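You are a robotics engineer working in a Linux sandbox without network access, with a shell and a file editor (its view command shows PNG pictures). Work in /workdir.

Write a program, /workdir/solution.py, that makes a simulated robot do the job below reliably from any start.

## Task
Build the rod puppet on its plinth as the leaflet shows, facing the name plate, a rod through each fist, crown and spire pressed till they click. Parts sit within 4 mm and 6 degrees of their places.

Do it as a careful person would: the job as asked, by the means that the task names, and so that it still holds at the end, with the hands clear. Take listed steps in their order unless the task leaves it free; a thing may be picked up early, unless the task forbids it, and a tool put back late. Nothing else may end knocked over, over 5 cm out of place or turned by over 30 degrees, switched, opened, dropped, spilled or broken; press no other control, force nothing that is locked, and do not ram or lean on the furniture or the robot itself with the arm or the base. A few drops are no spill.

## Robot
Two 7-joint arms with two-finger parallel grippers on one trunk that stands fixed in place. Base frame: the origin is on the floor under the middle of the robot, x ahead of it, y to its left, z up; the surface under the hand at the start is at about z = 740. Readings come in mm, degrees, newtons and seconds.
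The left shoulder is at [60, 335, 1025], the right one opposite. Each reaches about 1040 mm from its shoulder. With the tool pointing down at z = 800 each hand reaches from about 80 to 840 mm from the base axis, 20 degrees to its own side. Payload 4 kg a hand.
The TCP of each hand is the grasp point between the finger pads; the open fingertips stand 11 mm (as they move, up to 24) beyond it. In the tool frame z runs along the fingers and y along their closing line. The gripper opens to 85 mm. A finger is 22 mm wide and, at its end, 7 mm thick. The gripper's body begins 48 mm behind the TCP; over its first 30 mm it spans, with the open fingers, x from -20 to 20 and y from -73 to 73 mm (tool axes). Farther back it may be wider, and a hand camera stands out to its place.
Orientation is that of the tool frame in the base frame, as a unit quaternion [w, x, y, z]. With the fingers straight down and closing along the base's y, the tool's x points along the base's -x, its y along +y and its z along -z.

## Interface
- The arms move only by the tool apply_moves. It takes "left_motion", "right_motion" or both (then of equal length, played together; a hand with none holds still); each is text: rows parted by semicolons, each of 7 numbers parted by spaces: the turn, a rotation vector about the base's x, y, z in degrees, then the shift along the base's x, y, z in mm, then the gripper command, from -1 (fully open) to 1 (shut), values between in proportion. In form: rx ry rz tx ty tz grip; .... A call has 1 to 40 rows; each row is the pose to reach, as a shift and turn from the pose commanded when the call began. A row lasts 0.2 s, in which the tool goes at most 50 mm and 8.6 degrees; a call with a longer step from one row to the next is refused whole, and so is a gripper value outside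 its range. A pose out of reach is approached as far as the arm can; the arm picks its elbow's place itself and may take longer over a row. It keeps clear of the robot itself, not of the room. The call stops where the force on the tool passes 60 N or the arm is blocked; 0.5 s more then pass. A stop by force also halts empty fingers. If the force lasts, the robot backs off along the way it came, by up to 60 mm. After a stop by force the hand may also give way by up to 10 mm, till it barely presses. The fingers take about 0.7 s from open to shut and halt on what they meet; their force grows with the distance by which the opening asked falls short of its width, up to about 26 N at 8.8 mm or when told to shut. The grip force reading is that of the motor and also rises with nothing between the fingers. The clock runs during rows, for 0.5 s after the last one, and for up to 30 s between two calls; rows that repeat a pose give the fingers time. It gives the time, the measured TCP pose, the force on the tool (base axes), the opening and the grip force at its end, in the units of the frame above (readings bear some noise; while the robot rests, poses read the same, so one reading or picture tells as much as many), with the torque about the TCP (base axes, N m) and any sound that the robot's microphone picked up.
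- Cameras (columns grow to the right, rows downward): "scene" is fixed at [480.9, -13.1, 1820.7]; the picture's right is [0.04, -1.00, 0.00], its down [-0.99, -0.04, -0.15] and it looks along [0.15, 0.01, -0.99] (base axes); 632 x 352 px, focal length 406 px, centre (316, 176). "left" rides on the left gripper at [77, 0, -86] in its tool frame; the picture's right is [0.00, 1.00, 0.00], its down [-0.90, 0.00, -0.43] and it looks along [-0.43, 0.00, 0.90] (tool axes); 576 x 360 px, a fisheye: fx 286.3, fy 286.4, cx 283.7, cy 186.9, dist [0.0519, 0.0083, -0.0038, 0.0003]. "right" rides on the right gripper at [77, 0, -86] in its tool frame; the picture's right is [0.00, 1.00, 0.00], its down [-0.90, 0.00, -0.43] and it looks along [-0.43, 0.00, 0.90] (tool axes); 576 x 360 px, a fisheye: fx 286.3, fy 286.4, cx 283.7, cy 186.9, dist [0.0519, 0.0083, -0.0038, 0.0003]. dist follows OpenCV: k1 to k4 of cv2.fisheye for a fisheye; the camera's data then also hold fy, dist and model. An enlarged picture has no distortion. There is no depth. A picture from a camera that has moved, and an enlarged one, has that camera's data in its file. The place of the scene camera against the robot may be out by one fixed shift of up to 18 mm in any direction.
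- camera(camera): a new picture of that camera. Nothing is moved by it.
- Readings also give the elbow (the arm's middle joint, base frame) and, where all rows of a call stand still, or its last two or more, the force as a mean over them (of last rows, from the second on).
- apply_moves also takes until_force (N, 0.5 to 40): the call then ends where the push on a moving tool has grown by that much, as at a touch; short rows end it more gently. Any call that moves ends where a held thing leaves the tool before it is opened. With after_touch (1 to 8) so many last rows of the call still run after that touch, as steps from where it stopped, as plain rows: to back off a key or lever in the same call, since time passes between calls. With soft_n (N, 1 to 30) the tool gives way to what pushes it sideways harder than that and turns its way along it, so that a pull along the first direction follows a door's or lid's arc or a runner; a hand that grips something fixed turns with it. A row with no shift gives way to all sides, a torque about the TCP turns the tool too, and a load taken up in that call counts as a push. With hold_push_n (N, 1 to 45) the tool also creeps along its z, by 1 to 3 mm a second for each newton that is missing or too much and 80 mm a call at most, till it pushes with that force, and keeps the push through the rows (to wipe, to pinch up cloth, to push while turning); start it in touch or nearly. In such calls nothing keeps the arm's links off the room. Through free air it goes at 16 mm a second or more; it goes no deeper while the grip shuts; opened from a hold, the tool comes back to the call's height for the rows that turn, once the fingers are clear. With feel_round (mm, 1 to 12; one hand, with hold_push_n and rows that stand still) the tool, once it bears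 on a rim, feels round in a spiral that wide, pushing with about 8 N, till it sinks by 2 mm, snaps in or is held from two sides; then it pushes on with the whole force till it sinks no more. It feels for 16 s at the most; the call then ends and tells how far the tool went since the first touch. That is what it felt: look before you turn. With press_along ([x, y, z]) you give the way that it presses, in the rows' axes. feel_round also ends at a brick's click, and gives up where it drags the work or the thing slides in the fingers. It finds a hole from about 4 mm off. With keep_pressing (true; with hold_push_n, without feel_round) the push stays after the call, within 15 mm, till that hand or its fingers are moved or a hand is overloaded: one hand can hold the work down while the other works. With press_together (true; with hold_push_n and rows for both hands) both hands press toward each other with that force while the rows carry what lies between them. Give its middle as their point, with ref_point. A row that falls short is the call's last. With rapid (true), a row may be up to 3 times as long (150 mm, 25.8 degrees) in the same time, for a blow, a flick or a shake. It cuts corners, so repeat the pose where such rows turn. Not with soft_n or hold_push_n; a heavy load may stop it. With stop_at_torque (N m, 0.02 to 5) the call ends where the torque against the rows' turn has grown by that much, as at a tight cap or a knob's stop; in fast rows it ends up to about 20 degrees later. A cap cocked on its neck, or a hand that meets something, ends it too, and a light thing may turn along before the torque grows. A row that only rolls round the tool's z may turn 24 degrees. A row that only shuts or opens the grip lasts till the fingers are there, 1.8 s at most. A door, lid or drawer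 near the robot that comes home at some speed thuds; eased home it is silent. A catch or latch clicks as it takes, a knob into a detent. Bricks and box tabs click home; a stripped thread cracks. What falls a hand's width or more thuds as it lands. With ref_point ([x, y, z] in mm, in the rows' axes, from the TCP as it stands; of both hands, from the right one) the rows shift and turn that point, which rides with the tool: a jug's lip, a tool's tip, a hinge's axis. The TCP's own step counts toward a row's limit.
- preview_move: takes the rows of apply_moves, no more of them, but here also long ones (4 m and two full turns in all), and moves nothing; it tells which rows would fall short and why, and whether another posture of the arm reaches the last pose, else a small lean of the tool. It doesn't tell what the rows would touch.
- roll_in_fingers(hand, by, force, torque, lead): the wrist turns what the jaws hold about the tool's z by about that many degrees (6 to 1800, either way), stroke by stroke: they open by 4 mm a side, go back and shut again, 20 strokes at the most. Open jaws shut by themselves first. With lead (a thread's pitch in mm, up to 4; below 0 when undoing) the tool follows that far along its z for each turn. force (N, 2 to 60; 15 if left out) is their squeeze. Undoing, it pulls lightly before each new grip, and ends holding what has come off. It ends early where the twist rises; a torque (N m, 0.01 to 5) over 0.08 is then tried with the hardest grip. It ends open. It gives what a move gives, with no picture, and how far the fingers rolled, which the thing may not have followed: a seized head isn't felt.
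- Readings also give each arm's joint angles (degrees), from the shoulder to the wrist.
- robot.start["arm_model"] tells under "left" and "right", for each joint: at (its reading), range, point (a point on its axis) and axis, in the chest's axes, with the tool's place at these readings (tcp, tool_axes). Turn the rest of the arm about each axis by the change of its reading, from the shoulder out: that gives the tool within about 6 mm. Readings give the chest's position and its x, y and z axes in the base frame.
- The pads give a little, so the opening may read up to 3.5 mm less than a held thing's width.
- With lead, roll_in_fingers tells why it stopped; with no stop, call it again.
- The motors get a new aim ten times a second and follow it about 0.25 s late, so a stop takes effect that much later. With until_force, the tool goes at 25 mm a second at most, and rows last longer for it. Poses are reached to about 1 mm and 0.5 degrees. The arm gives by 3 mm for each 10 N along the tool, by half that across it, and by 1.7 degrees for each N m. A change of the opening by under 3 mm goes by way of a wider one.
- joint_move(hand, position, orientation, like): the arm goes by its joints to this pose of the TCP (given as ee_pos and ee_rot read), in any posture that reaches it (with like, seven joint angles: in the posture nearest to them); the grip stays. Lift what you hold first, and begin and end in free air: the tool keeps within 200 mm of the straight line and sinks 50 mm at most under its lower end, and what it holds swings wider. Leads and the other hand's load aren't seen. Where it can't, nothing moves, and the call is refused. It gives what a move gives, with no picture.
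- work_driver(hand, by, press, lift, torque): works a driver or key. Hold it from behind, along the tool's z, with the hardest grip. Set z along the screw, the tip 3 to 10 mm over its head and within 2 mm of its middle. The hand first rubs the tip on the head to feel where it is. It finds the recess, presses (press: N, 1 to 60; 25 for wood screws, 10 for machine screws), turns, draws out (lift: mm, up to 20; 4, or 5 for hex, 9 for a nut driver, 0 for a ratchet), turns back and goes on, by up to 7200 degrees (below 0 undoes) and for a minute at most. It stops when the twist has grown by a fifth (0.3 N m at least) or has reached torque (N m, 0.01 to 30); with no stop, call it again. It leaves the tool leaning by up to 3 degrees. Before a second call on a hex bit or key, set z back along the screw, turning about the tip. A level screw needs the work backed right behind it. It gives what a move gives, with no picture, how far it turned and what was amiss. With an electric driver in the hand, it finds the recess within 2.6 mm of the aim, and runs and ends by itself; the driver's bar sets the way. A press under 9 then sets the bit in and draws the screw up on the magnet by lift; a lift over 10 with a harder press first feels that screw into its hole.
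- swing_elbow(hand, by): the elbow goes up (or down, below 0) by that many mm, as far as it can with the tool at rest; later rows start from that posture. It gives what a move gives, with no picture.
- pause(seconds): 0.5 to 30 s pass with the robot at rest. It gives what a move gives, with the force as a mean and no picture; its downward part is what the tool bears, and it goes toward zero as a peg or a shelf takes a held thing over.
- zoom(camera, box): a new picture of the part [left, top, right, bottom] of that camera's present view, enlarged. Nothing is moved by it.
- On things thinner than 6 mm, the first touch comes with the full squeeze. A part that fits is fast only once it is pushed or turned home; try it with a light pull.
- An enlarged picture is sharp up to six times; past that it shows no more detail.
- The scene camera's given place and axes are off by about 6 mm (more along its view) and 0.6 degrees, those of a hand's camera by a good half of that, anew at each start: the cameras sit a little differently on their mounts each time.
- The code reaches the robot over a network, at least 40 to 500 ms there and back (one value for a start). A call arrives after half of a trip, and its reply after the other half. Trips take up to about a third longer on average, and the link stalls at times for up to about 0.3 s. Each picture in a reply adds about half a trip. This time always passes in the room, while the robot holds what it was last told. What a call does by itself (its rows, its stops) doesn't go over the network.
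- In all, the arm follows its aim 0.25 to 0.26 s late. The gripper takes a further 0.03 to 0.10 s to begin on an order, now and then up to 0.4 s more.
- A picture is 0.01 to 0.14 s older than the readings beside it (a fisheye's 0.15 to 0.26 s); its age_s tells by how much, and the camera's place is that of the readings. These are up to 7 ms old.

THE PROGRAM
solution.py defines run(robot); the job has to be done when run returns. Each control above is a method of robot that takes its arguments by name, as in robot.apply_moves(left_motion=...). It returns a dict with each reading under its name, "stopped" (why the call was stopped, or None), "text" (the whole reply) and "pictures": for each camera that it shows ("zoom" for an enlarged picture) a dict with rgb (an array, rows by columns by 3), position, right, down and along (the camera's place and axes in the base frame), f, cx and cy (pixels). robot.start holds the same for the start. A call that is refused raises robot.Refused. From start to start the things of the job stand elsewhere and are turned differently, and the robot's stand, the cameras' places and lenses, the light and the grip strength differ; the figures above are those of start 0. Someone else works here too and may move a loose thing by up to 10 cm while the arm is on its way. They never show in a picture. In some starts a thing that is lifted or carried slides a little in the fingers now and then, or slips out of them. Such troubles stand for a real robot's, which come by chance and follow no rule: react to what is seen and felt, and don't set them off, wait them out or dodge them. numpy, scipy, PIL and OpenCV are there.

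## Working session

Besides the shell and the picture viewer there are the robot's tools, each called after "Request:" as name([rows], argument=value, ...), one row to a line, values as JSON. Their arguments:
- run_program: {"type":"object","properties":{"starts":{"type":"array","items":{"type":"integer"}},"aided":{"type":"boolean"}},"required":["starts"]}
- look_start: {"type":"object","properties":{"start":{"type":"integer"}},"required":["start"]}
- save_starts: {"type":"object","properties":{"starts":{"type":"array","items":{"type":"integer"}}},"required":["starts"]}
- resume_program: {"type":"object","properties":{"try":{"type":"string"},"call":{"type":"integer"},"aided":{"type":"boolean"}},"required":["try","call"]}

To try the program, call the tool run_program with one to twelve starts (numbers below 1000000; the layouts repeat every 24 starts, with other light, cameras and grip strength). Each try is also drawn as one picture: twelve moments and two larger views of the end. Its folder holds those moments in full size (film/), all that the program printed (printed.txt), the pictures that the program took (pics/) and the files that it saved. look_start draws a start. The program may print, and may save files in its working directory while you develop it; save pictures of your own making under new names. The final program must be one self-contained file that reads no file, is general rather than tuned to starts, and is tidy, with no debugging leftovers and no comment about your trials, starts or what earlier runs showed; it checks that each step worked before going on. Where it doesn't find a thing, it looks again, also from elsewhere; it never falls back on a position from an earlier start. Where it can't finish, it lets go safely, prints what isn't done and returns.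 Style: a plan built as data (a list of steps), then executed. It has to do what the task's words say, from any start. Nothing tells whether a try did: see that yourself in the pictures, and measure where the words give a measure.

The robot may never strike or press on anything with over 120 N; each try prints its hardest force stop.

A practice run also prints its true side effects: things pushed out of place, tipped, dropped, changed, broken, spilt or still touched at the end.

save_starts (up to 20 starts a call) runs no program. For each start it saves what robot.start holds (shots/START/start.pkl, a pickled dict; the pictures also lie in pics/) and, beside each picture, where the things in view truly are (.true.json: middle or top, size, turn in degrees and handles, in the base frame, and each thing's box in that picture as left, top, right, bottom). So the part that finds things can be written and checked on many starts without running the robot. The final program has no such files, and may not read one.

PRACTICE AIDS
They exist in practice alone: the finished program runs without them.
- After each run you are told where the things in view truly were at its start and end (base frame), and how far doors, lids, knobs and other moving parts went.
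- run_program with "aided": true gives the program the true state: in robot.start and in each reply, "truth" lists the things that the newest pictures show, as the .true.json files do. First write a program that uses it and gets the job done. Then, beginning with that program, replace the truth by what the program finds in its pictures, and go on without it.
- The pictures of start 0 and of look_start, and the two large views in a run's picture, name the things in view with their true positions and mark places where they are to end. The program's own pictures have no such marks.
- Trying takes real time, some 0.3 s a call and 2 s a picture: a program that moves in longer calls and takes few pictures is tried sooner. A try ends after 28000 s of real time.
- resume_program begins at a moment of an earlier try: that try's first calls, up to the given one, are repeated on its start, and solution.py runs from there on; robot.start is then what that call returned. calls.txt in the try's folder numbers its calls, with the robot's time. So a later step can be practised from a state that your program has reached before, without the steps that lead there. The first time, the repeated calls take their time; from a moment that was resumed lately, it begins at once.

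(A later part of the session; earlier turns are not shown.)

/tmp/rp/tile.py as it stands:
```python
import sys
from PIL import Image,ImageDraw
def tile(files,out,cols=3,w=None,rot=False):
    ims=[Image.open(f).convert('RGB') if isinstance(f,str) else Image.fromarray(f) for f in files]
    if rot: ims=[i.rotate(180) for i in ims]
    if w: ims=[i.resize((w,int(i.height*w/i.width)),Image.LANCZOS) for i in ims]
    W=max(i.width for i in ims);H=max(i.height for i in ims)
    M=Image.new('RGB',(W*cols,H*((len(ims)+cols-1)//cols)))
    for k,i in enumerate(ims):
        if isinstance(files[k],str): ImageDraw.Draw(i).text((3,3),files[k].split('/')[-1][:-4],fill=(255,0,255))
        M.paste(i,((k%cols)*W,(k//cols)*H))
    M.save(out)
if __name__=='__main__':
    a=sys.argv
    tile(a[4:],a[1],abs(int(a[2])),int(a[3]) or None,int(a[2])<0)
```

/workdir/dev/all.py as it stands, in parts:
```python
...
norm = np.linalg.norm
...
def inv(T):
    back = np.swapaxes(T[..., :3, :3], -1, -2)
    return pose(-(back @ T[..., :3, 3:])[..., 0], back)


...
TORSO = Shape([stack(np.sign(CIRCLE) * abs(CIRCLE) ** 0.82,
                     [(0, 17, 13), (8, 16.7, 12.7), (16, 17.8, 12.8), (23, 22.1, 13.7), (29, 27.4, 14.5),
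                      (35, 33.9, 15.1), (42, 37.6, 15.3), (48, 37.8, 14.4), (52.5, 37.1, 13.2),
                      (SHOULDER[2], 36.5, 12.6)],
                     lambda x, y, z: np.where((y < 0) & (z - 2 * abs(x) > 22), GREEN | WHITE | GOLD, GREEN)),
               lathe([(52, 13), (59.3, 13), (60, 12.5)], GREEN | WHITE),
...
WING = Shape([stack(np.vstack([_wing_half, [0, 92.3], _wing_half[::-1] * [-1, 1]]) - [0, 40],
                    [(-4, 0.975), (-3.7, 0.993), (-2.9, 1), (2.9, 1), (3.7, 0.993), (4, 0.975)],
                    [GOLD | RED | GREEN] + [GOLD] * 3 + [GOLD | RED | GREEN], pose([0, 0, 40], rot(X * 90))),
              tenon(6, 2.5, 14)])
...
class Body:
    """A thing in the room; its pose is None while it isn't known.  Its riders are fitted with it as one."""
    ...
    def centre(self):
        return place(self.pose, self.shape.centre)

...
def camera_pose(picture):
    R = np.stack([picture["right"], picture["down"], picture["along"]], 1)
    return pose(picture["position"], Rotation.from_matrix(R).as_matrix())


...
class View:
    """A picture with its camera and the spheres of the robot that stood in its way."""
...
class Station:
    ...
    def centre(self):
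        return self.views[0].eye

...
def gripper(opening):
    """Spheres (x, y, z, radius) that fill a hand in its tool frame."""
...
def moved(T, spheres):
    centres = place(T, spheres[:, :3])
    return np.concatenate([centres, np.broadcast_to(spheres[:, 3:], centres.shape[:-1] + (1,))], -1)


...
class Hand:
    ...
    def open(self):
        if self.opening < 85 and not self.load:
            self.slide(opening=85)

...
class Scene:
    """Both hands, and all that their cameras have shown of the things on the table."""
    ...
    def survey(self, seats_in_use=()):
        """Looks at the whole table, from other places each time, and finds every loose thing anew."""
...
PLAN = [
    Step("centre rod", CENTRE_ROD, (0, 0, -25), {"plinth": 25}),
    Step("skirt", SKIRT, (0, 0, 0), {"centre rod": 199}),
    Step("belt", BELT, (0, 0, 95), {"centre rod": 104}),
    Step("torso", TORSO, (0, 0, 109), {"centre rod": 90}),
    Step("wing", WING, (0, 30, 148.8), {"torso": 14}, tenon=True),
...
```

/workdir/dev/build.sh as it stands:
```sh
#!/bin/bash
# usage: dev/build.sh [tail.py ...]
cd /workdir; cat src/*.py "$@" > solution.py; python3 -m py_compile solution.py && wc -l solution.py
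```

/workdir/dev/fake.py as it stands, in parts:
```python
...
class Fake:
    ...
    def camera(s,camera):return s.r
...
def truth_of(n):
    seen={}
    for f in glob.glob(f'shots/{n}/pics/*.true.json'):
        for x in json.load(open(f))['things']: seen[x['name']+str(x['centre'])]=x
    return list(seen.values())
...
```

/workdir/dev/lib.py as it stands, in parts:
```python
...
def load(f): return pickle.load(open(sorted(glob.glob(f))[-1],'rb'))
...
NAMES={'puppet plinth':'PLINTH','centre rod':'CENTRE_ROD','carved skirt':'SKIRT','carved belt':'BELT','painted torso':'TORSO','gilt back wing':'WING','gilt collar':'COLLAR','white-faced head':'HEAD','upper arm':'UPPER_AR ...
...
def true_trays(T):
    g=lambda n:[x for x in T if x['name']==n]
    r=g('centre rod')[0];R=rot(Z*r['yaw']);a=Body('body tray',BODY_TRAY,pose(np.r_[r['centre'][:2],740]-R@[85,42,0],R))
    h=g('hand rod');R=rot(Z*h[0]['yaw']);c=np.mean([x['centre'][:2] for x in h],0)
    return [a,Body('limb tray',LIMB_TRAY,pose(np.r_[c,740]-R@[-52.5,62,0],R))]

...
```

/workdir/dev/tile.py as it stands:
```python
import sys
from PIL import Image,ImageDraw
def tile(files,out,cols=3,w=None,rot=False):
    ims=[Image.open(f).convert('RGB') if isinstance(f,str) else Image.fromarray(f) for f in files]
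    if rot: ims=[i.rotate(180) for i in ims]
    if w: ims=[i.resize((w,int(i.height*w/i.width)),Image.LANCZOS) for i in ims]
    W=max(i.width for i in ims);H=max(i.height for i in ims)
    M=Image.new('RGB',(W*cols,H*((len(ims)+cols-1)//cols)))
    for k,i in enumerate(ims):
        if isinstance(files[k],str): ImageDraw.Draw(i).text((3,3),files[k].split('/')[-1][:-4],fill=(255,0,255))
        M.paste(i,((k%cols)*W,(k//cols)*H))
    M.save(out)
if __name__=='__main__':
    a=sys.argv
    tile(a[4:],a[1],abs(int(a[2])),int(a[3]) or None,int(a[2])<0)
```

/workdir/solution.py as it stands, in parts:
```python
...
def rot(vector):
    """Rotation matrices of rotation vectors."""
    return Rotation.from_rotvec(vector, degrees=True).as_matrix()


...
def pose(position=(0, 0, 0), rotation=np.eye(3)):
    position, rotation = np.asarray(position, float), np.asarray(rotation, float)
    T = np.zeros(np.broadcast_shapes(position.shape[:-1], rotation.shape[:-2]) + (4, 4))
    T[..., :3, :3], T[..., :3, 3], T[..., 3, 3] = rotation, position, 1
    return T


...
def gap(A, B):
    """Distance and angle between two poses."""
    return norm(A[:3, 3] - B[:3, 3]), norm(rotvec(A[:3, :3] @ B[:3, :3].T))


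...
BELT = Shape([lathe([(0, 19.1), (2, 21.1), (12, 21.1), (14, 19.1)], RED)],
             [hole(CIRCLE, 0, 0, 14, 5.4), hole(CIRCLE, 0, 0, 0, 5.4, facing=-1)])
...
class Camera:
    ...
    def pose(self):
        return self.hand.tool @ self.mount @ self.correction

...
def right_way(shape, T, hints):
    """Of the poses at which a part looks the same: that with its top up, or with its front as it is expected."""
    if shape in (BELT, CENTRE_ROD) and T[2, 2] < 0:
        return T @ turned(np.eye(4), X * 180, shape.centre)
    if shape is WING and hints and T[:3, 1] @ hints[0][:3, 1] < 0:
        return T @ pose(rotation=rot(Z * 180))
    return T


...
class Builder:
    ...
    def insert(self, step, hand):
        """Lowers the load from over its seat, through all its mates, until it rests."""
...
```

```bash
cd /workdir; ls runs/035_start2020; ls runs/035_start2020/pics | head -12; ls runs/035_start2020/pics | wc -l; head -c 1500 runs/035_start2020/calls.txt; echo; f=$(ls runs/035_start2020/pics/*.json | sed -n 5p); cat $f | head -c 900; grep -n "def unpack" -A12 dev/lib.py
```

```text
calls.txt
film
film.png
pics
printed.txt
solution.py
000_left.json
000_left.png
000_right.json
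000_right.png
000_scene.json
000_scene.png
005_left.json
005_left.png
008_right.json
008_right.png
012_left.json
012_left.png
718
1 2.2 s joint_move
2 6.0 s joint_move
3 7.1 s pause
4 7.2 s camera
5 9.0 s joint_move
6 10.2 s pause
7 10.3 s camera
8 12.8 s joint_move
9 13.9 s pause
10 14.1 s camera
11 14.3 s zoom
12 16.3 s joint_move
13 22.1 s joint_move
14 23.2 s pause
15 23.3 s camera
16 23.5 s zoom
17 23.7 s zoom
18 26.9 s joint_move
19 28.0 s pause
20 28.1 s camera
21 28.3 s zoom
22 30.1 s joint_move
23 35.4 s joint_move
24 36.6 s pause
25 36.7 s zoom
26 38.5 s joint_move
27 43.3 s joint_move
28 44.5 s pause
29 44.6 s camera
30 44.8 s zoom
31 49.4 s joint_move
32 50.5 s pause
33 50.6 s camera
34 50.8 s zoom
35 51.0 s zoom
36 54.6 s joint_move
37 55.8 s pause
38 55.9 s camera
39 56.1 s zoom
40 58.9 s joint_move
41 63.5 s joint_move
42 64.6 s pause
43 64.8 s zoom
44 91.2 s joint_move
45 95.2 s joint_move
46 96.3 s pause
47 96.5 s zoom
48 99.8 s joint_move
49 101.0 s pause
50 101.1 s zoom
51 103.0 s joint_move
52 108.0 s joint_move
53 115.2 s joint_move
54 116.3 s pause
55 116.4 s zoom
56 148.5 s joint_move
57 149.7 s pause
58 149.8 s camera
59 153.4 s joint_move
60 157.6 s joint_move
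61 158.7 s pause
62 158.9 s camera
63 160.8 s joint_move
64 161.9 s pause
65 162.0 s camera
66 162.2 s zoom
67 164.1 s joint_move
68 170.1 s joint_move
69 171.3 s pause
70 171.4 s camera
71 171.6 s zoom
72 171.8 s zoom
73 173.8 s joint_move
74 176.1 s joint_move
75 177.2 s pause
76 177.3 s camera
77 177.5 s zoom
78 184.2 s joint_move
79 186.4 s joint_move
80 187.6 s pause
81 187.7 s zoom
82 190.3 s joint_move
83 191.5 s pa
{"position": [396.7, -309.4, 1107.2], "right": [-0.1955, 0.9309, -0.3085], "down": [0.6113, 0.3618, 0.7039], "along": [0.7668, -0.0509, -0.6397], "f": 286.3, "cx": 283.7, "cy": 186.9, "fy": 286.4, "dist": [0.0519, 0.0083, -0.0038, 0.0003], "model": "fisheye", "age_s": 0.205}18:def unpack(d,cams=None):
19-    p=dict(d['picture']);p['rgb']=cv2.imdecode(p['rgb'],1)
20-    c=cams[d['camera']] if cams else Cam0(d['camera'],d['correction'])
21-    v=View(p,c,d['screens'].astype(float));v.tag=d.get('tag');v.truth=d.get('truth');v.d=d;return v
22-def survey(s):
23-    cams={n:Cam0(n) for n in('left','right','scene')}
24-    V=[unpack(d,cams) for d in load(f'runs/*_start{s}/survey.pkl')['views']]
25-    for c in cams.values(): Camera.balance(c,V)
26-    return V,cams
27-
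28-NAMES={'puppet plinth':'PLINTH','centre rod':'CENTRE_ROD','carved skirt':'SKIRT','carved belt':'BELT','painted torso':'TORSO','gilt back wing':'WING','gilt collar':'COLLAR','white-faced head':'HEAD','upper arm':'UPPER_ARM','forearm':'FOREARM','hand rod':'HAND_ROD','gilt crown':'CROWN','crown spire':'SPIRE'}
29-def true_list(V):
30-    seen={}
```

View /workdir/runs/035_start2020/film.png

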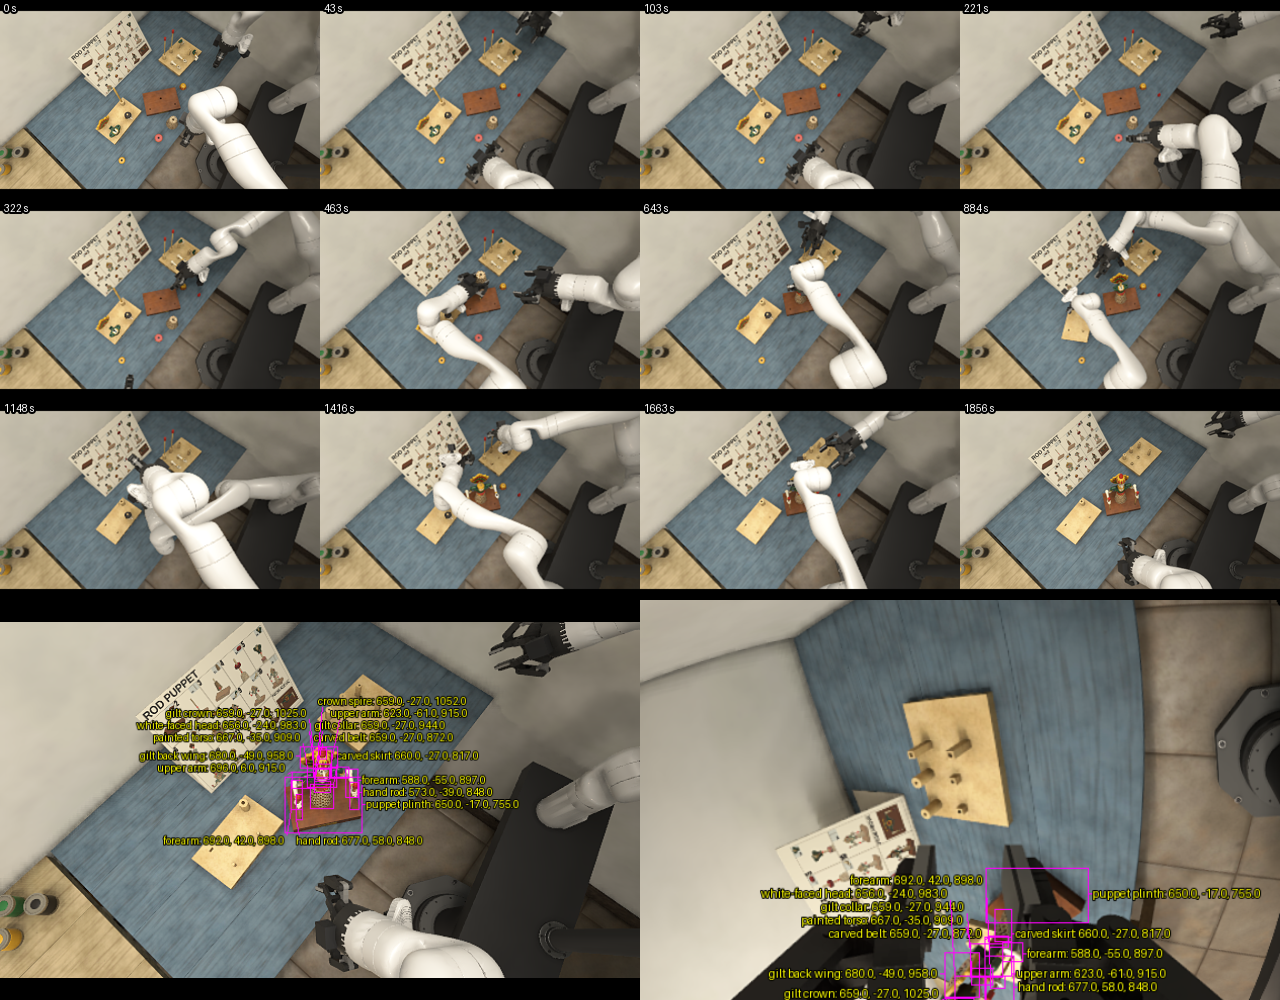

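```bash
cd /workdir; cat > dev/replay2.py <<'E'
# replays the first surveys of an unaided run from its pics
from fake import *
import json
def setup(run):
    run='runs/'+run;n=int(run.split('start')[1]);robot=Fake(n%24)
    sc=Scene(robot,[Body(s.name,s.shape) for s in PLAN])
    for h in sc.hands: h.go=lambda *a,**k:0;h.camera.name=h.side
    files=[f for f in sorted(glob.glob(run+'/pics/*.json'),key=lambda f:int(os.path.basename(f).split('_')[0])) if not os.path.basename(f).startswith('000')]
    groups=[];last=-9
    for f in files:
        k=int(os.path.basename(f).split('_')[0])
        if k!=last+1: groups.append([])
        groups[-1].append(f);last=k
    it=iter(groups)
    def pics(hand,*a):
        out=[]
        for f in next(it):
            p=json.load(open(f));p['rgb']=cv2.imread(f[:-4]+'png')[...,::-1].copy();out.append(View(p,hand.camera,np.zeros((0,4))))
            tool=camera_pose(p)@inv(hand.camera.mount);s=moved(tool,gripper(85));out[-1]=View(p,hand.camera,s[norm(s[:,:3]-p['position'],axis=1)>s[:,3]+25])
        return out
    sc._pictures=pics
    return sc,[x for x in truth_of(n%24) if x['name'] in NAMES]
yaw=lambda T:round(np.degrees(np.arctan2(T[1,0],T[0,0])))
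if __name__=='__main__':
    sc,T=setup(sys.argv[1]);print('true trays',[(t.centre.round(),yaw(t.pose)) for t in true_trays(T)])
    for k in range(int(sys.argv[2])):
        try: sc.survey([(s.shape,s.seat) for s in PLAN[:1]])
        except Lost as e: print(e)
        print(k,[(b.name,None if b.pose is None else (b.centre.round().tolist(),yaw(b.pose))) for b in sc.things if b in sc.trays or b.shape in (WING,TORSO) or b.pose is None])
E
time python dev/replay2.py 035_start2020 2
```

```text
true trays [(array([798., 196., 771.]), -96), (array([ 700., -346.,  776.]), -101)]
0 [('limb tray', ([699.0, -345.0, 776.0], -101)), ('body tray', ([798.0, 196.0, 771.0], -96)), ('torso', ([777.0, 259.0, 790.0], -96)), ('wing', ([846.0, 256.0, 799.0], -97))]
1 [('limb tray', ([699.0, -345.0, 776.0], -101)), ('body tray', ([799.0, 197.0, 771.0], -96)), ('torso', ([778.0, 259.0, 790.0], -96)), ('wing', ([848.0, 257.0, 797.0], -96)), ('left upper arm', None), ('right upper arm', None), ('left forearm', None), ('right forearm', None), ('right hand rod', None)]
real	2m41.637s
user	2m40.867s
sys	0m1.202s
```

```bash
cd /workdir; python - <<'E'
import sys; sys.path.insert(0,'dev'); from ed import *
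sub(SC,'''    """Of the poses at which a part looks the same: that with its top up, or with its front as it is expected."""
''','''    """Of the poses at which a part looks the same: that with its top up, or with its front as the last
    of the hints at this place has it."""
''',"""    if shape is WING and hints and T[:3, 1] @ hints[0][:3, 1] < 0:
""","""    here = [hint for hint in hints if gap(hint, T)[0] < 25]
    if shape is WING and here and T[:3, 1] @ here[-1][:3, 1] < 0:
""")
E
dev/build.sh; diff dev/final_v1.py solution.py; cat > dev/t64.py <<'E'
from lib import *
home=pose([846,256,760],rot(Z*-96));flip=home@pose([1,1,0],rot(Z*180));seat=pose([680,-49,919],rot(Z*100))
for T,h in ((flip,[flip,home]),(home,[flip,home]),(flip,[flip,home,seat]),(home,[seat]),(home,[])): print(round(gap(right_way(WING,T,h),home)[1]),end=' ')
print(right_way(BELT,pose(rotation=rot(X*180)),[home])[2,2],gap(right_way(TORSO,flip,[home]),flip))
E
python dev/t64.py; cp solution.py dev/final_v2.py
```

```text
2842 solution.py
1542c1542,1543
<     """Of the poses at which a part looks the same: that with its top up, or with its front as it is expected."""
---
>     """Of the poses at which a part looks the same: that with its top up, or with its front as the last
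>     of the hints at this place has it."""
1545c1546,1547
<     if shape is WING and hints and T[:3, 1] @ hints[0][:3, 1] < 0:
---
>     here = [hint for hint in hints if gap(hint, T)[0] < 25]
>     if shape is WING and here and T[:3, 1] @ here[-1][:3, 1] < 0:
0 0 0 0 0 1.0 (np.float64(0.0), np.float64(0.0))
```

Request:
run_program(starts=[2023,2024,2025,2026,2027,2028,2044])

```text
start 2023: the program ran to its end; ended at 1788 s after 977 calls; force stops 0; side effects: none; picture: runs/036_start2023/film.png
truly, at the start (base frame, mm): puppet plinth middle [691.0, -47.0, 755.0], turned -94.0 degrees; centre rod middle [758.0, 164.0, 872.0], turned -106.0 degrees; carved skirt middle [537.0, 94.0, 787.0], turned 115.0 degrees; carved belt middle [545.0, 289.0, 747.0], turned 169.0 degrees; painted torso middle [732.0, 322.0, 790.0], turned -106.0 degrees; gilt back wing middle [799.0, 308.0, 799.0], turned -106.0 degrees; gilt collar middle [596.0, 344.0, 746.0], turned 21.0 degrees; white-faced head middle [688.0, 225.0, 793.0], turned -106.0 degrees; upper arm middle [715.0, -450.0, 795.0], turned -109.0 degrees; forearm middle [690.0, -289.0, 776.0], turned -109.0 degrees; hand rod middle [777.0, -318.0, 860.0], turned -109.0 degrees; upper arm middle [607.0, -472.0, 766.0], turned 158.0 degrees; forearm middle [671.0, -346.0, 776.0], turned -108.0 degrees; hand rod middle [756.0, -380.0, 860.0], turned -109.0 degrees; gilt crown middle [590.0, -192.0, 760.0], turned -82.0 degrees; crown spire middle [470.0, -213.0, 756.0], turned 60.0 degrees
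truly, at the end (base frame, mm): puppet plinth middle [691.0, -47.0, 755.0], turned -94.0 degrees; centre rod middle [705.0, -47.0, 857.0], turned -103.0 degrees; carved skirt middle [705.0, -47.0, 817.0], turned 156.0 degrees; carved belt middle [704.0, -47.0, 872.0], turned 176.0 degrees; painted torso middle [715.0, -48.0, 909.0], turned -94.0 degrees; gilt back wing middle [734.0, -49.0, 958.0], turned -94.0 degrees; gilt collar middle [704.0, -47.0, 944.0], turned -55.0 degrees; white-faced head middle [701.0, -47.0, 983.0], turned -91.0 degrees; upper arm middle [702.0, -97.0, 915.0], turned -93.0 degrees; forearm middle [672.0, -116.0, 898.0], turned -93.0 degrees; hand rod middle [649.0, -114.0, 849.0], turned -94.0 degrees; upper arm middle [708.0, 3.0, 915.0], turned 86.0 degrees; forearm middle [681.0, 25.0, 898.0], turned -94.0 degrees; hand rod middle [660.0, 28.0, 848.0], turned -65.0 degrees; gilt crown middle [705.0, -47.0, 1025.0], turned -60.0 degrees; crown spire middle [705.0, -47.0, 1052.0], turned 42.0 degrees
The puppet is built.

start 2024: the program ran to its end; ended at 1646 s after 949 calls; force stops 0; side effects: none; picture: runs/036_start2024/film.png
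truly, at the start (base frame, mm): puppet plinth middle [702.0, -53.0, 755.0], turned -99.0 degrees; centre rod middle [813.0, 137.0, 872.0], turned -97.0 degrees; carved skirt middle [570.0, 100.0, 787.0], turned -107.0 degrees; carved belt middle [652.0, 403.0, 747.0], turned 148.0 degrees; painted torso middle [762.0, 289.0, 790.0], turned -97.0 degrees; gilt back wing middle [831.0, 286.0, 799.0], turned -97.0 degrees; gilt collar middle [618.0, 306.0, 746.0], turned 91.0 degrees; white-faced head middle [735.0, 186.0, 793.0], turned -97.0 degrees; upper arm middle [649.0, -444.0, 795.0], turned -122.0 degrees; forearm middle [664.0, -282.0, 776.0], turned -122.0 degrees; hand rod middle [741.0, -331.0, 860.0], turned -122.0 degrees; upper arm middle [581.0, -401.0, 795.0], turned -122.0 degrees; forearm middle [631.0, -333.0, 776.0], turned -122.0 degrees; hand rod middle [706.0, -386.0, 860.0], turned -122.0 degrees; gilt crown middle [504.0, -153.0, 760.0], turned -76.0 degrees; crown spire middle [481.0, -333.0, 756.0], turned 87.0 degrees
truly, at the end (base frame, mm): puppet plinth middle [702.0, -53.0, 755.0], turned -99.0 degrees; centre rod middle [716.0, -55.0, 857.0], turned -110.0 degrees; carved skirt middle [716.0, -55.0, 817.0], turned -87.0 degrees; carved belt middle [716.0, -55.0, 872.0], turned 140.0 degrees; painted torso middle [726.0, -56.0, 909.0], turned -99.0 degrees; gilt back wing middle [745.0, -59.0, 958.0], turned -98.0 degrees; gilt collar middle [716.0, -55.0, 944.0], turned -9.0 degrees; white-faced head middle [712.0, -54.0, 983.0], turned -96.0 degrees; upper arm middle [723.0, -6.0, 915.0], turned 81.0 degrees; forearm middle [677.0, -120.0, 898.0], turned -98.0 degrees; hand rod middle [655.0, -119.0, 848.0], turned -99.0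 degrees; upper arm middle [708.0, -104.0, 915.0], turned -99.0 degrees; forearm middle [698.0, 19.0, 897.0], turned -99.0 degrees; hand rod middle [678.0, 23.0, 848.0], turned -129.0 degrees; gilt crown middle [716.0, -54.0, 1025.0], turned -91.0 degrees; crown spire middle [716.0, -54.0, 1052.0], turned 65.0 degrees
The puppet is built.

start 2025: the program ran to its end; ended at 1676 s after 1008 calls; force stops 0; side effects: none; picture: runs/036_start2025/film.png
truly, at the start (base frame, mm): puppet plinth middle [710.0, -63.0, 755.0], turned -100.0 degrees; centre rod middle [819.0, 116.0, 872.0], turned -103.0 degrees; carved skirt middle [608.0, 113.0, 787.0], turned -87.0 degrees; carved belt middle [514.0, -41.0, 747.0], turned -121.0 degrees; painted torso middle [785.0, 273.0, 790.0], turned -103.0 degrees; gilt back wing middle [853.0, 262.0, 799.0], turned -103.0 degrees; gilt collar middle [578.0, 297.0, 746.0], turned 46.0 degrees; white-faced head middle [746.0, 175.0, 793.0], turned -103.0 degrees; upper arm middle [760.0, -448.0, 795.0], turned -111.0 degrees; forearm middle [743.0, -286.0, 776.0], turned -111.0 degrees; hand rod middle [828.0, -319.0, 860.0], turned -111.0 degrees; upper arm middle [685.0, -419.0, 795.0], turned -111.0 degrees; forearm middle [721.0, -342.0, 776.0], turned -111.0 degrees; hand rod middle [805.0, -379.0, 860.0], turned -111.0 degrees; gilt crown middle [483.0, -125.0, 760.0], turned 54.0 degrees; crown spire middle [547.0, -341.0, 756.0], turned 126.0 degrees
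truly, at the end (base frame, mm): puppet plinth middle [710.0, -63.0, 755.0], turned -100.0 degrees; centre rod middle [724.0, -65.0, 857.0], turned -111.0 degrees; carved skirt middle [724.0, -65.0, 817.0], turned -119.0 degrees; carved belt middle [724.0, -65.0, 872.0], turned -145.0 degrees; painted torso middle [734.0, -66.0, 909.0], turned -100.0 degrees; gilt back wing middle [753.0, -70.0, 958.0], turned -99.0 degrees; gilt collar middle [723.0, -65.0, 944.0], turned 122.0 degrees; white-faced head middle [719.0, -64.0, 983.0], turned -100.0 degrees; upper arm middle [732.0, -16.0, 915.0], turned 80.0 degrees; forearm middle [684.0, -130.0, 898.0], turned -100.0 degrees; hand rod middle [688.0, 14.0, 848.0], turned -71.0 degrees; upper arm middle [716.0, -114.0, 915.0], turned -100.0 degrees; forearm middle [708.0, 10.0, 897.0], turned -100.0 degrees; hand rod middle [662.0, -127.0, 848.0], turned -85.0 degrees; gilt crown middle [722.0, -65.0, 1025.0], turned 107.0 degrees; crown spire middle [722.0, -65.0, 1052.0], turned 135.0 degrees
belt: the fingers didn't close on the belt
The puppet is built.

start 2026: the program ran to its end; ended at 1603 s after 967 calls; force stops 0; side effects: none; picture: runs/036_start2026/film.png
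truly, at the start (base frame, mm): puppet plinth middle [705.0, -67.0, 755.0], turned -85.0 degrees; centre rod middle [772.0, 149.0, 872.0], turned -103.0 degrees; carved skirt middle [652.0, 461.0, 787.0], turned -61.0 degrees; carved belt middle [572.0, 52.0, 747.0], turned -55.0 degrees; painted torso middle [737.0, 306.0, 790.0], turned -103.0 degrees; gilt back wing middle [806.0, 295.0, 799.0], turned -103.0 degrees; gilt collar middle [642.0, 96.0, 746.0], turned -135.0 degrees; white-faced head middle [699.0, 207.0, 793.0], turned -103.0 degrees; upper arm middle [713.0, -470.0, 768.0], turned -15.0 degrees; forearm middle [660.0, -279.0, 776.0], turned -99.0 degrees; hand rod middle [750.0, -293.0, 860.0], turned -99.0 degrees; upper arm middle [632.0, -421.0, 795.0], turned -99.0 degrees; forearm middle [651.0, -338.0, 776.0], turned -99.0 degrees; hand rod middle [740.0, -357.0, 860.0], turned -99.0 degrees; gilt crown middle [483.0, -35.0, 760.0], turned -65.0 degrees; crown spire middle [529.0, -225.0, 756.0], turned -168.0 degrees
truly, at the end (base frame, mm): puppet plinth middle [705.0, -67.0, 755.0], turned -85.0 degrees; centre rod middle [719.0, -65.0, 857.0], turned -97.0 degrees; carved skirt middle [719.0, -65.0, 817.0], turned -79.0 degrees; carved belt middle [719.0, -65.0, 872.0], turned -49.0 degrees; painted torso middle [729.0, -64.0, 909.0], turned -85.0 degrees; gilt back wing middle [748.0, -62.0, 958.0], turned -85.0 degrees; gilt collar middle [719.0, -65.0, 944.0], turned -143.0 degrees; white-faced head middle [715.0, -64.0, 983.0], turned -85.0 degrees; upper arm middle [715.0, -15.0, 915.0], turned 95.0 degrees; forearm middle [696.0, -137.0, 898.0], turned -85.0 degrees; hand rod middle [674.0, -139.0, 848.0], turned -100.0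 degrees; upper arm middle [723.0, -114.0, 915.0], turned -85.0 degrees; forearm middle [685.0, 3.0, 898.0], turned -85.0 degrees; hand rod middle [663.0, 2.0, 848.0], turned -55.0 degrees; gilt crown middle [719.0, -64.0, 1025.0], turned -57.0 degrees; crown spire middle [719.0, -64.0, 1052.0], turned 167.0 degrees
The puppet is built.

start 2027: the program ran to its end; ended at 1657 s after 964 calls; force stops 0; side effects: none; picture: runs/036_start2027/film.png
truly, at the start (base frame, mm): puppet plinth middle [687.0, -115.0, 755.0], turned -96.0 degrees; centre rod middle [803.0, 99.0, 872.0], turned -103.0 degrees; carved skirt middle [534.0, -234.0, 787.0], turned -180.0 degrees; carved belt middle [555.0, 68.0, 747.0], turned -159.0 degrees; painted torso middle [769.0, 256.0, 790.0], turned -103.0 degrees; gilt back wing middle [837.0, 245.0, 799.0], turned -103.0 degrees; gilt collar middle [624.0, 324.0, 746.0], turned 18.0 degrees; white-faced head middle [731.0, 157.0, 793.0], turned -103.0 degrees; upper arm middle [728.0, -460.0, 795.0], turned -73.0 degrees; forearm middle [615.0, -344.0, 776.0], turned -73.0 degrees; hand rod middle [702.0, -317.0, 860.0], turned -73.0 degrees; upper arm middle [652.0, -484.0, 795.0], turned -73.0 degrees; forearm middle [632.0, -402.0, 776.0], turned -73.0 degrees; hand rod middle [721.0, -379.0, 860.0], turned -73.0 degrees; gilt crown middle [526.0, -18.0, 760.0], turned 142.0 degrees; crown spire middle [480.0, -363.0, 756.0], turned -48.0 degrees
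truly, at the end (base frame, mm): puppet plinth middle [687.0, -115.0, 755.0], turned -96.0 degrees; centre rod middle [700.0, -116.0, 857.0], turned -125.0 degrees; carved skirt middle [700.0, -116.0, 817.0], turned -156.0 degrees; carved belt middle [700.0, -116.0, 872.0], turned -157.0 degrees; painted torso middle [710.0, -117.0, 909.0], turned -96.0 degrees; gilt back wing middle [729.0, -119.0, 958.0], turned -96.0 degrees; gilt collar middle [699.0, -116.0, 944.0], turned 116.0 degrees; white-faced head middle [695.0, -116.0, 983.0], turned -97.0 degrees; upper arm middle [705.0, -66.0, 915.0], turned 84.0 degrees; forearm middle [679.0, -42.0, 897.0], turned -96.0 degrees; hand rod middle [659.0, -39.0, 848.0], turned -51.0 degrees; upper arm middle [695.0, -165.0, 915.0], turned -96.0 degrees; forearm middle [664.0, -183.0, 898.0], turned -96.0 degrees; hand rod middle [644.0, -182.0, 848.0], turned -36.0 degrees; gilt crown middle [699.0, -116.0, 1025.0], turned 145.0 degrees; crown spire middle [699.0, -116.0, 1052.0], turned -7.0 degrees
collar: the collar isn't where it was
The puppet is built.

start 2028: the program ran to its end; ended at 1771 s after 976 calls; force stops 0; side effects: none; picture: runs/036_start2028/film.png
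truly, at the start (base frame, mm): puppet plinth middle [702.0, -124.0, 755.0], turned -99.0 degrees; centre rod middle [798.0, 58.0, 872.0], turned -99.0 degrees; carved skirt middle [553.0, 64.0, 787.0], turned 147.0 degrees; carved belt middle [586.0, 194.0, 747.0], turned 139.0 degrees; painted torso middle [753.0, 212.0, 790.0], turned -99.0 degrees; gilt back wing middle [823.0, 206.0, 799.0], turned -99.0 degrees; gilt collar middle [977.0, 182.0, 746.0], turned 155.0 degrees; white-faced head middle [722.0, 111.0, 793.0], turned -99.0 degrees; upper arm middle [697.0, -424.0, 795.0], turned -75.0 degrees; forearm middle [587.0, -304.0, 776.0], turned -75.0 degrees; hand rod middle [675.0, -280.0, 860.0], turned -75.0 degrees; upper arm middle [558.0, -451.0, 760.0], turned 106.0 degrees; forearm middle [603.0, -362.0, 776.0], turned -75.0 degrees; hand rod middle [692.0, -343.0, 860.0], turned -75.0 degrees; gilt crown middle [521.0, -64.0, 760.0], turned 88.0 degrees; crown spire middle [474.0, -119.0, 756.0], turned -86.0 degrees
truly, at the end (base frame, mm): puppet plinth middle [702.0, -124.0, 755.0], turned -99.0 degrees; centre rod middle [716.0, -126.0, 857.0], turned -110.0 degrees; carved skirt middle [716.0, -125.0, 817.0], turned -165.0 degrees; carved belt middle [716.0, -126.0, 872.0], turned 160.0 degrees; painted torso middle [726.0, -128.0, 909.0], turned -99.0 degrees; gilt back wing middle [745.0, -131.0, 958.0], turned -99.0 degrees; gilt collar middle [716.0, -126.0, 944.0], turned 133.0 degrees; white-faced head middle [712.0, -125.0, 983.0], turned -99.0 degrees; upper arm middle [708.0, -175.0, 915.0], turned -99.0 degrees; forearm middle [699.0, -52.0, 898.0], turned -99.0 degrees; hand rod middle [678.0, -49.0, 848.0], turned -40.0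 degrees; upper arm middle [724.0, -77.0, 915.0], turned 81.0 degrees; forearm middle [676.0, -191.0, 897.0], turned -99.0 degrees; hand rod middle [655.0, -187.0, 849.0], turned -40.0 degrees; gilt crown middle [716.0, -125.0, 1025.0], turned 79.0 degrees; crown spire middle [716.0, -125.0, 1052.0], turned -49.0 degrees
The puppet is built.

start 2044: the program ran to its end; ended at 1668 s after 976 calls; force stops 0; side effects: none; picture: runs/036_start2044/film.png
truly, at the start (base frame, mm): puppet plinth middle [650.0, -17.0, 755.0], turned -138.0 degrees; centre rod middle [831.0, 107.0, 872.0], turned -96.0 degrees; carved skirt middle [534.0, 62.0, 787.0], turned -155.0 degrees; carved belt middle [558.0, 170.0, 747.0], turned 142.0 degrees; painted torso middle [778.0, 259.0, 790.0], turned -96.0 degrees; gilt back wing middle [847.0, 256.0, 799.0], turned -96.0 degrees; gilt collar middle [665.0, 366.0, 746.0], turned -168.0 degrees; white-faced head middle [752.0, 156.0, 793.0], turned -96.0 degrees; upper arm middle [733.0, -413.0, 795.0], turned -101.0 degrees; forearm middle [687.0, -256.0, 776.0], turned -101.0 degrees; hand rod middle [777.0, -274.0, 860.0], turned -101.0 degrees; upper arm middle [618.0, -390.0, 768.0], turned 81.0 degrees; forearm middle [676.0, -315.0, 776.0], turned -101.0 degrees; hand rod middle [764.0, -338.0, 860.0], turned -101.0 degrees; gilt crown middle [586.0, -167.0, 760.0], turned -150.0 degrees; crown spire middle [478.0, -168.0, 756.0], turned -175.0 degrees
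truly, at the end (base frame, mm): puppet plinth middle [650.0, -17.0, 755.0], turned -138.0 degrees; centre rod middle [660.0, -27.0, 857.0], turned -104.0 degrees; carved skirt middle [660.0, -27.0, 817.0], turned 174.0 degrees; carved belt middle [660.0, -27.0, 872.0], turned 117.0 degrees; painted torso middle [667.0, -35.0, 909.0], turned -137.0 degrees; gilt back wing middle [680.0, -49.0, 958.0], turned -137.0 degrees; gilt collar middle [659.0, -27.0, 944.0], turned 81.0 degrees; white-faced head middle [656.0, -24.0, 983.0], turned -136.0 degrees; upper arm middle [623.0, -61.0, 915.0], turned -137.0 degrees; forearm middle [589.0, -54.0, 898.0], turned -137.0 degrees; hand rod middle [679.0, 58.0, 848.0], turned -152.0 degrees; upper arm middle [696.0, 6.0, 915.0], turned 43.0 degrees; forearm middle [692.0, 41.0, 898.0], turned -137.0 degrees; hand rod middle [574.0, -38.0, 848.0], turned -62.0 degrees; gilt crown middle [659.0, -27.0, 1025.0], turned -161.0 degrees; crown spire middle [659.0, -27.0, 1052.0], turned -131.0 degrees
The puppet is built.
```

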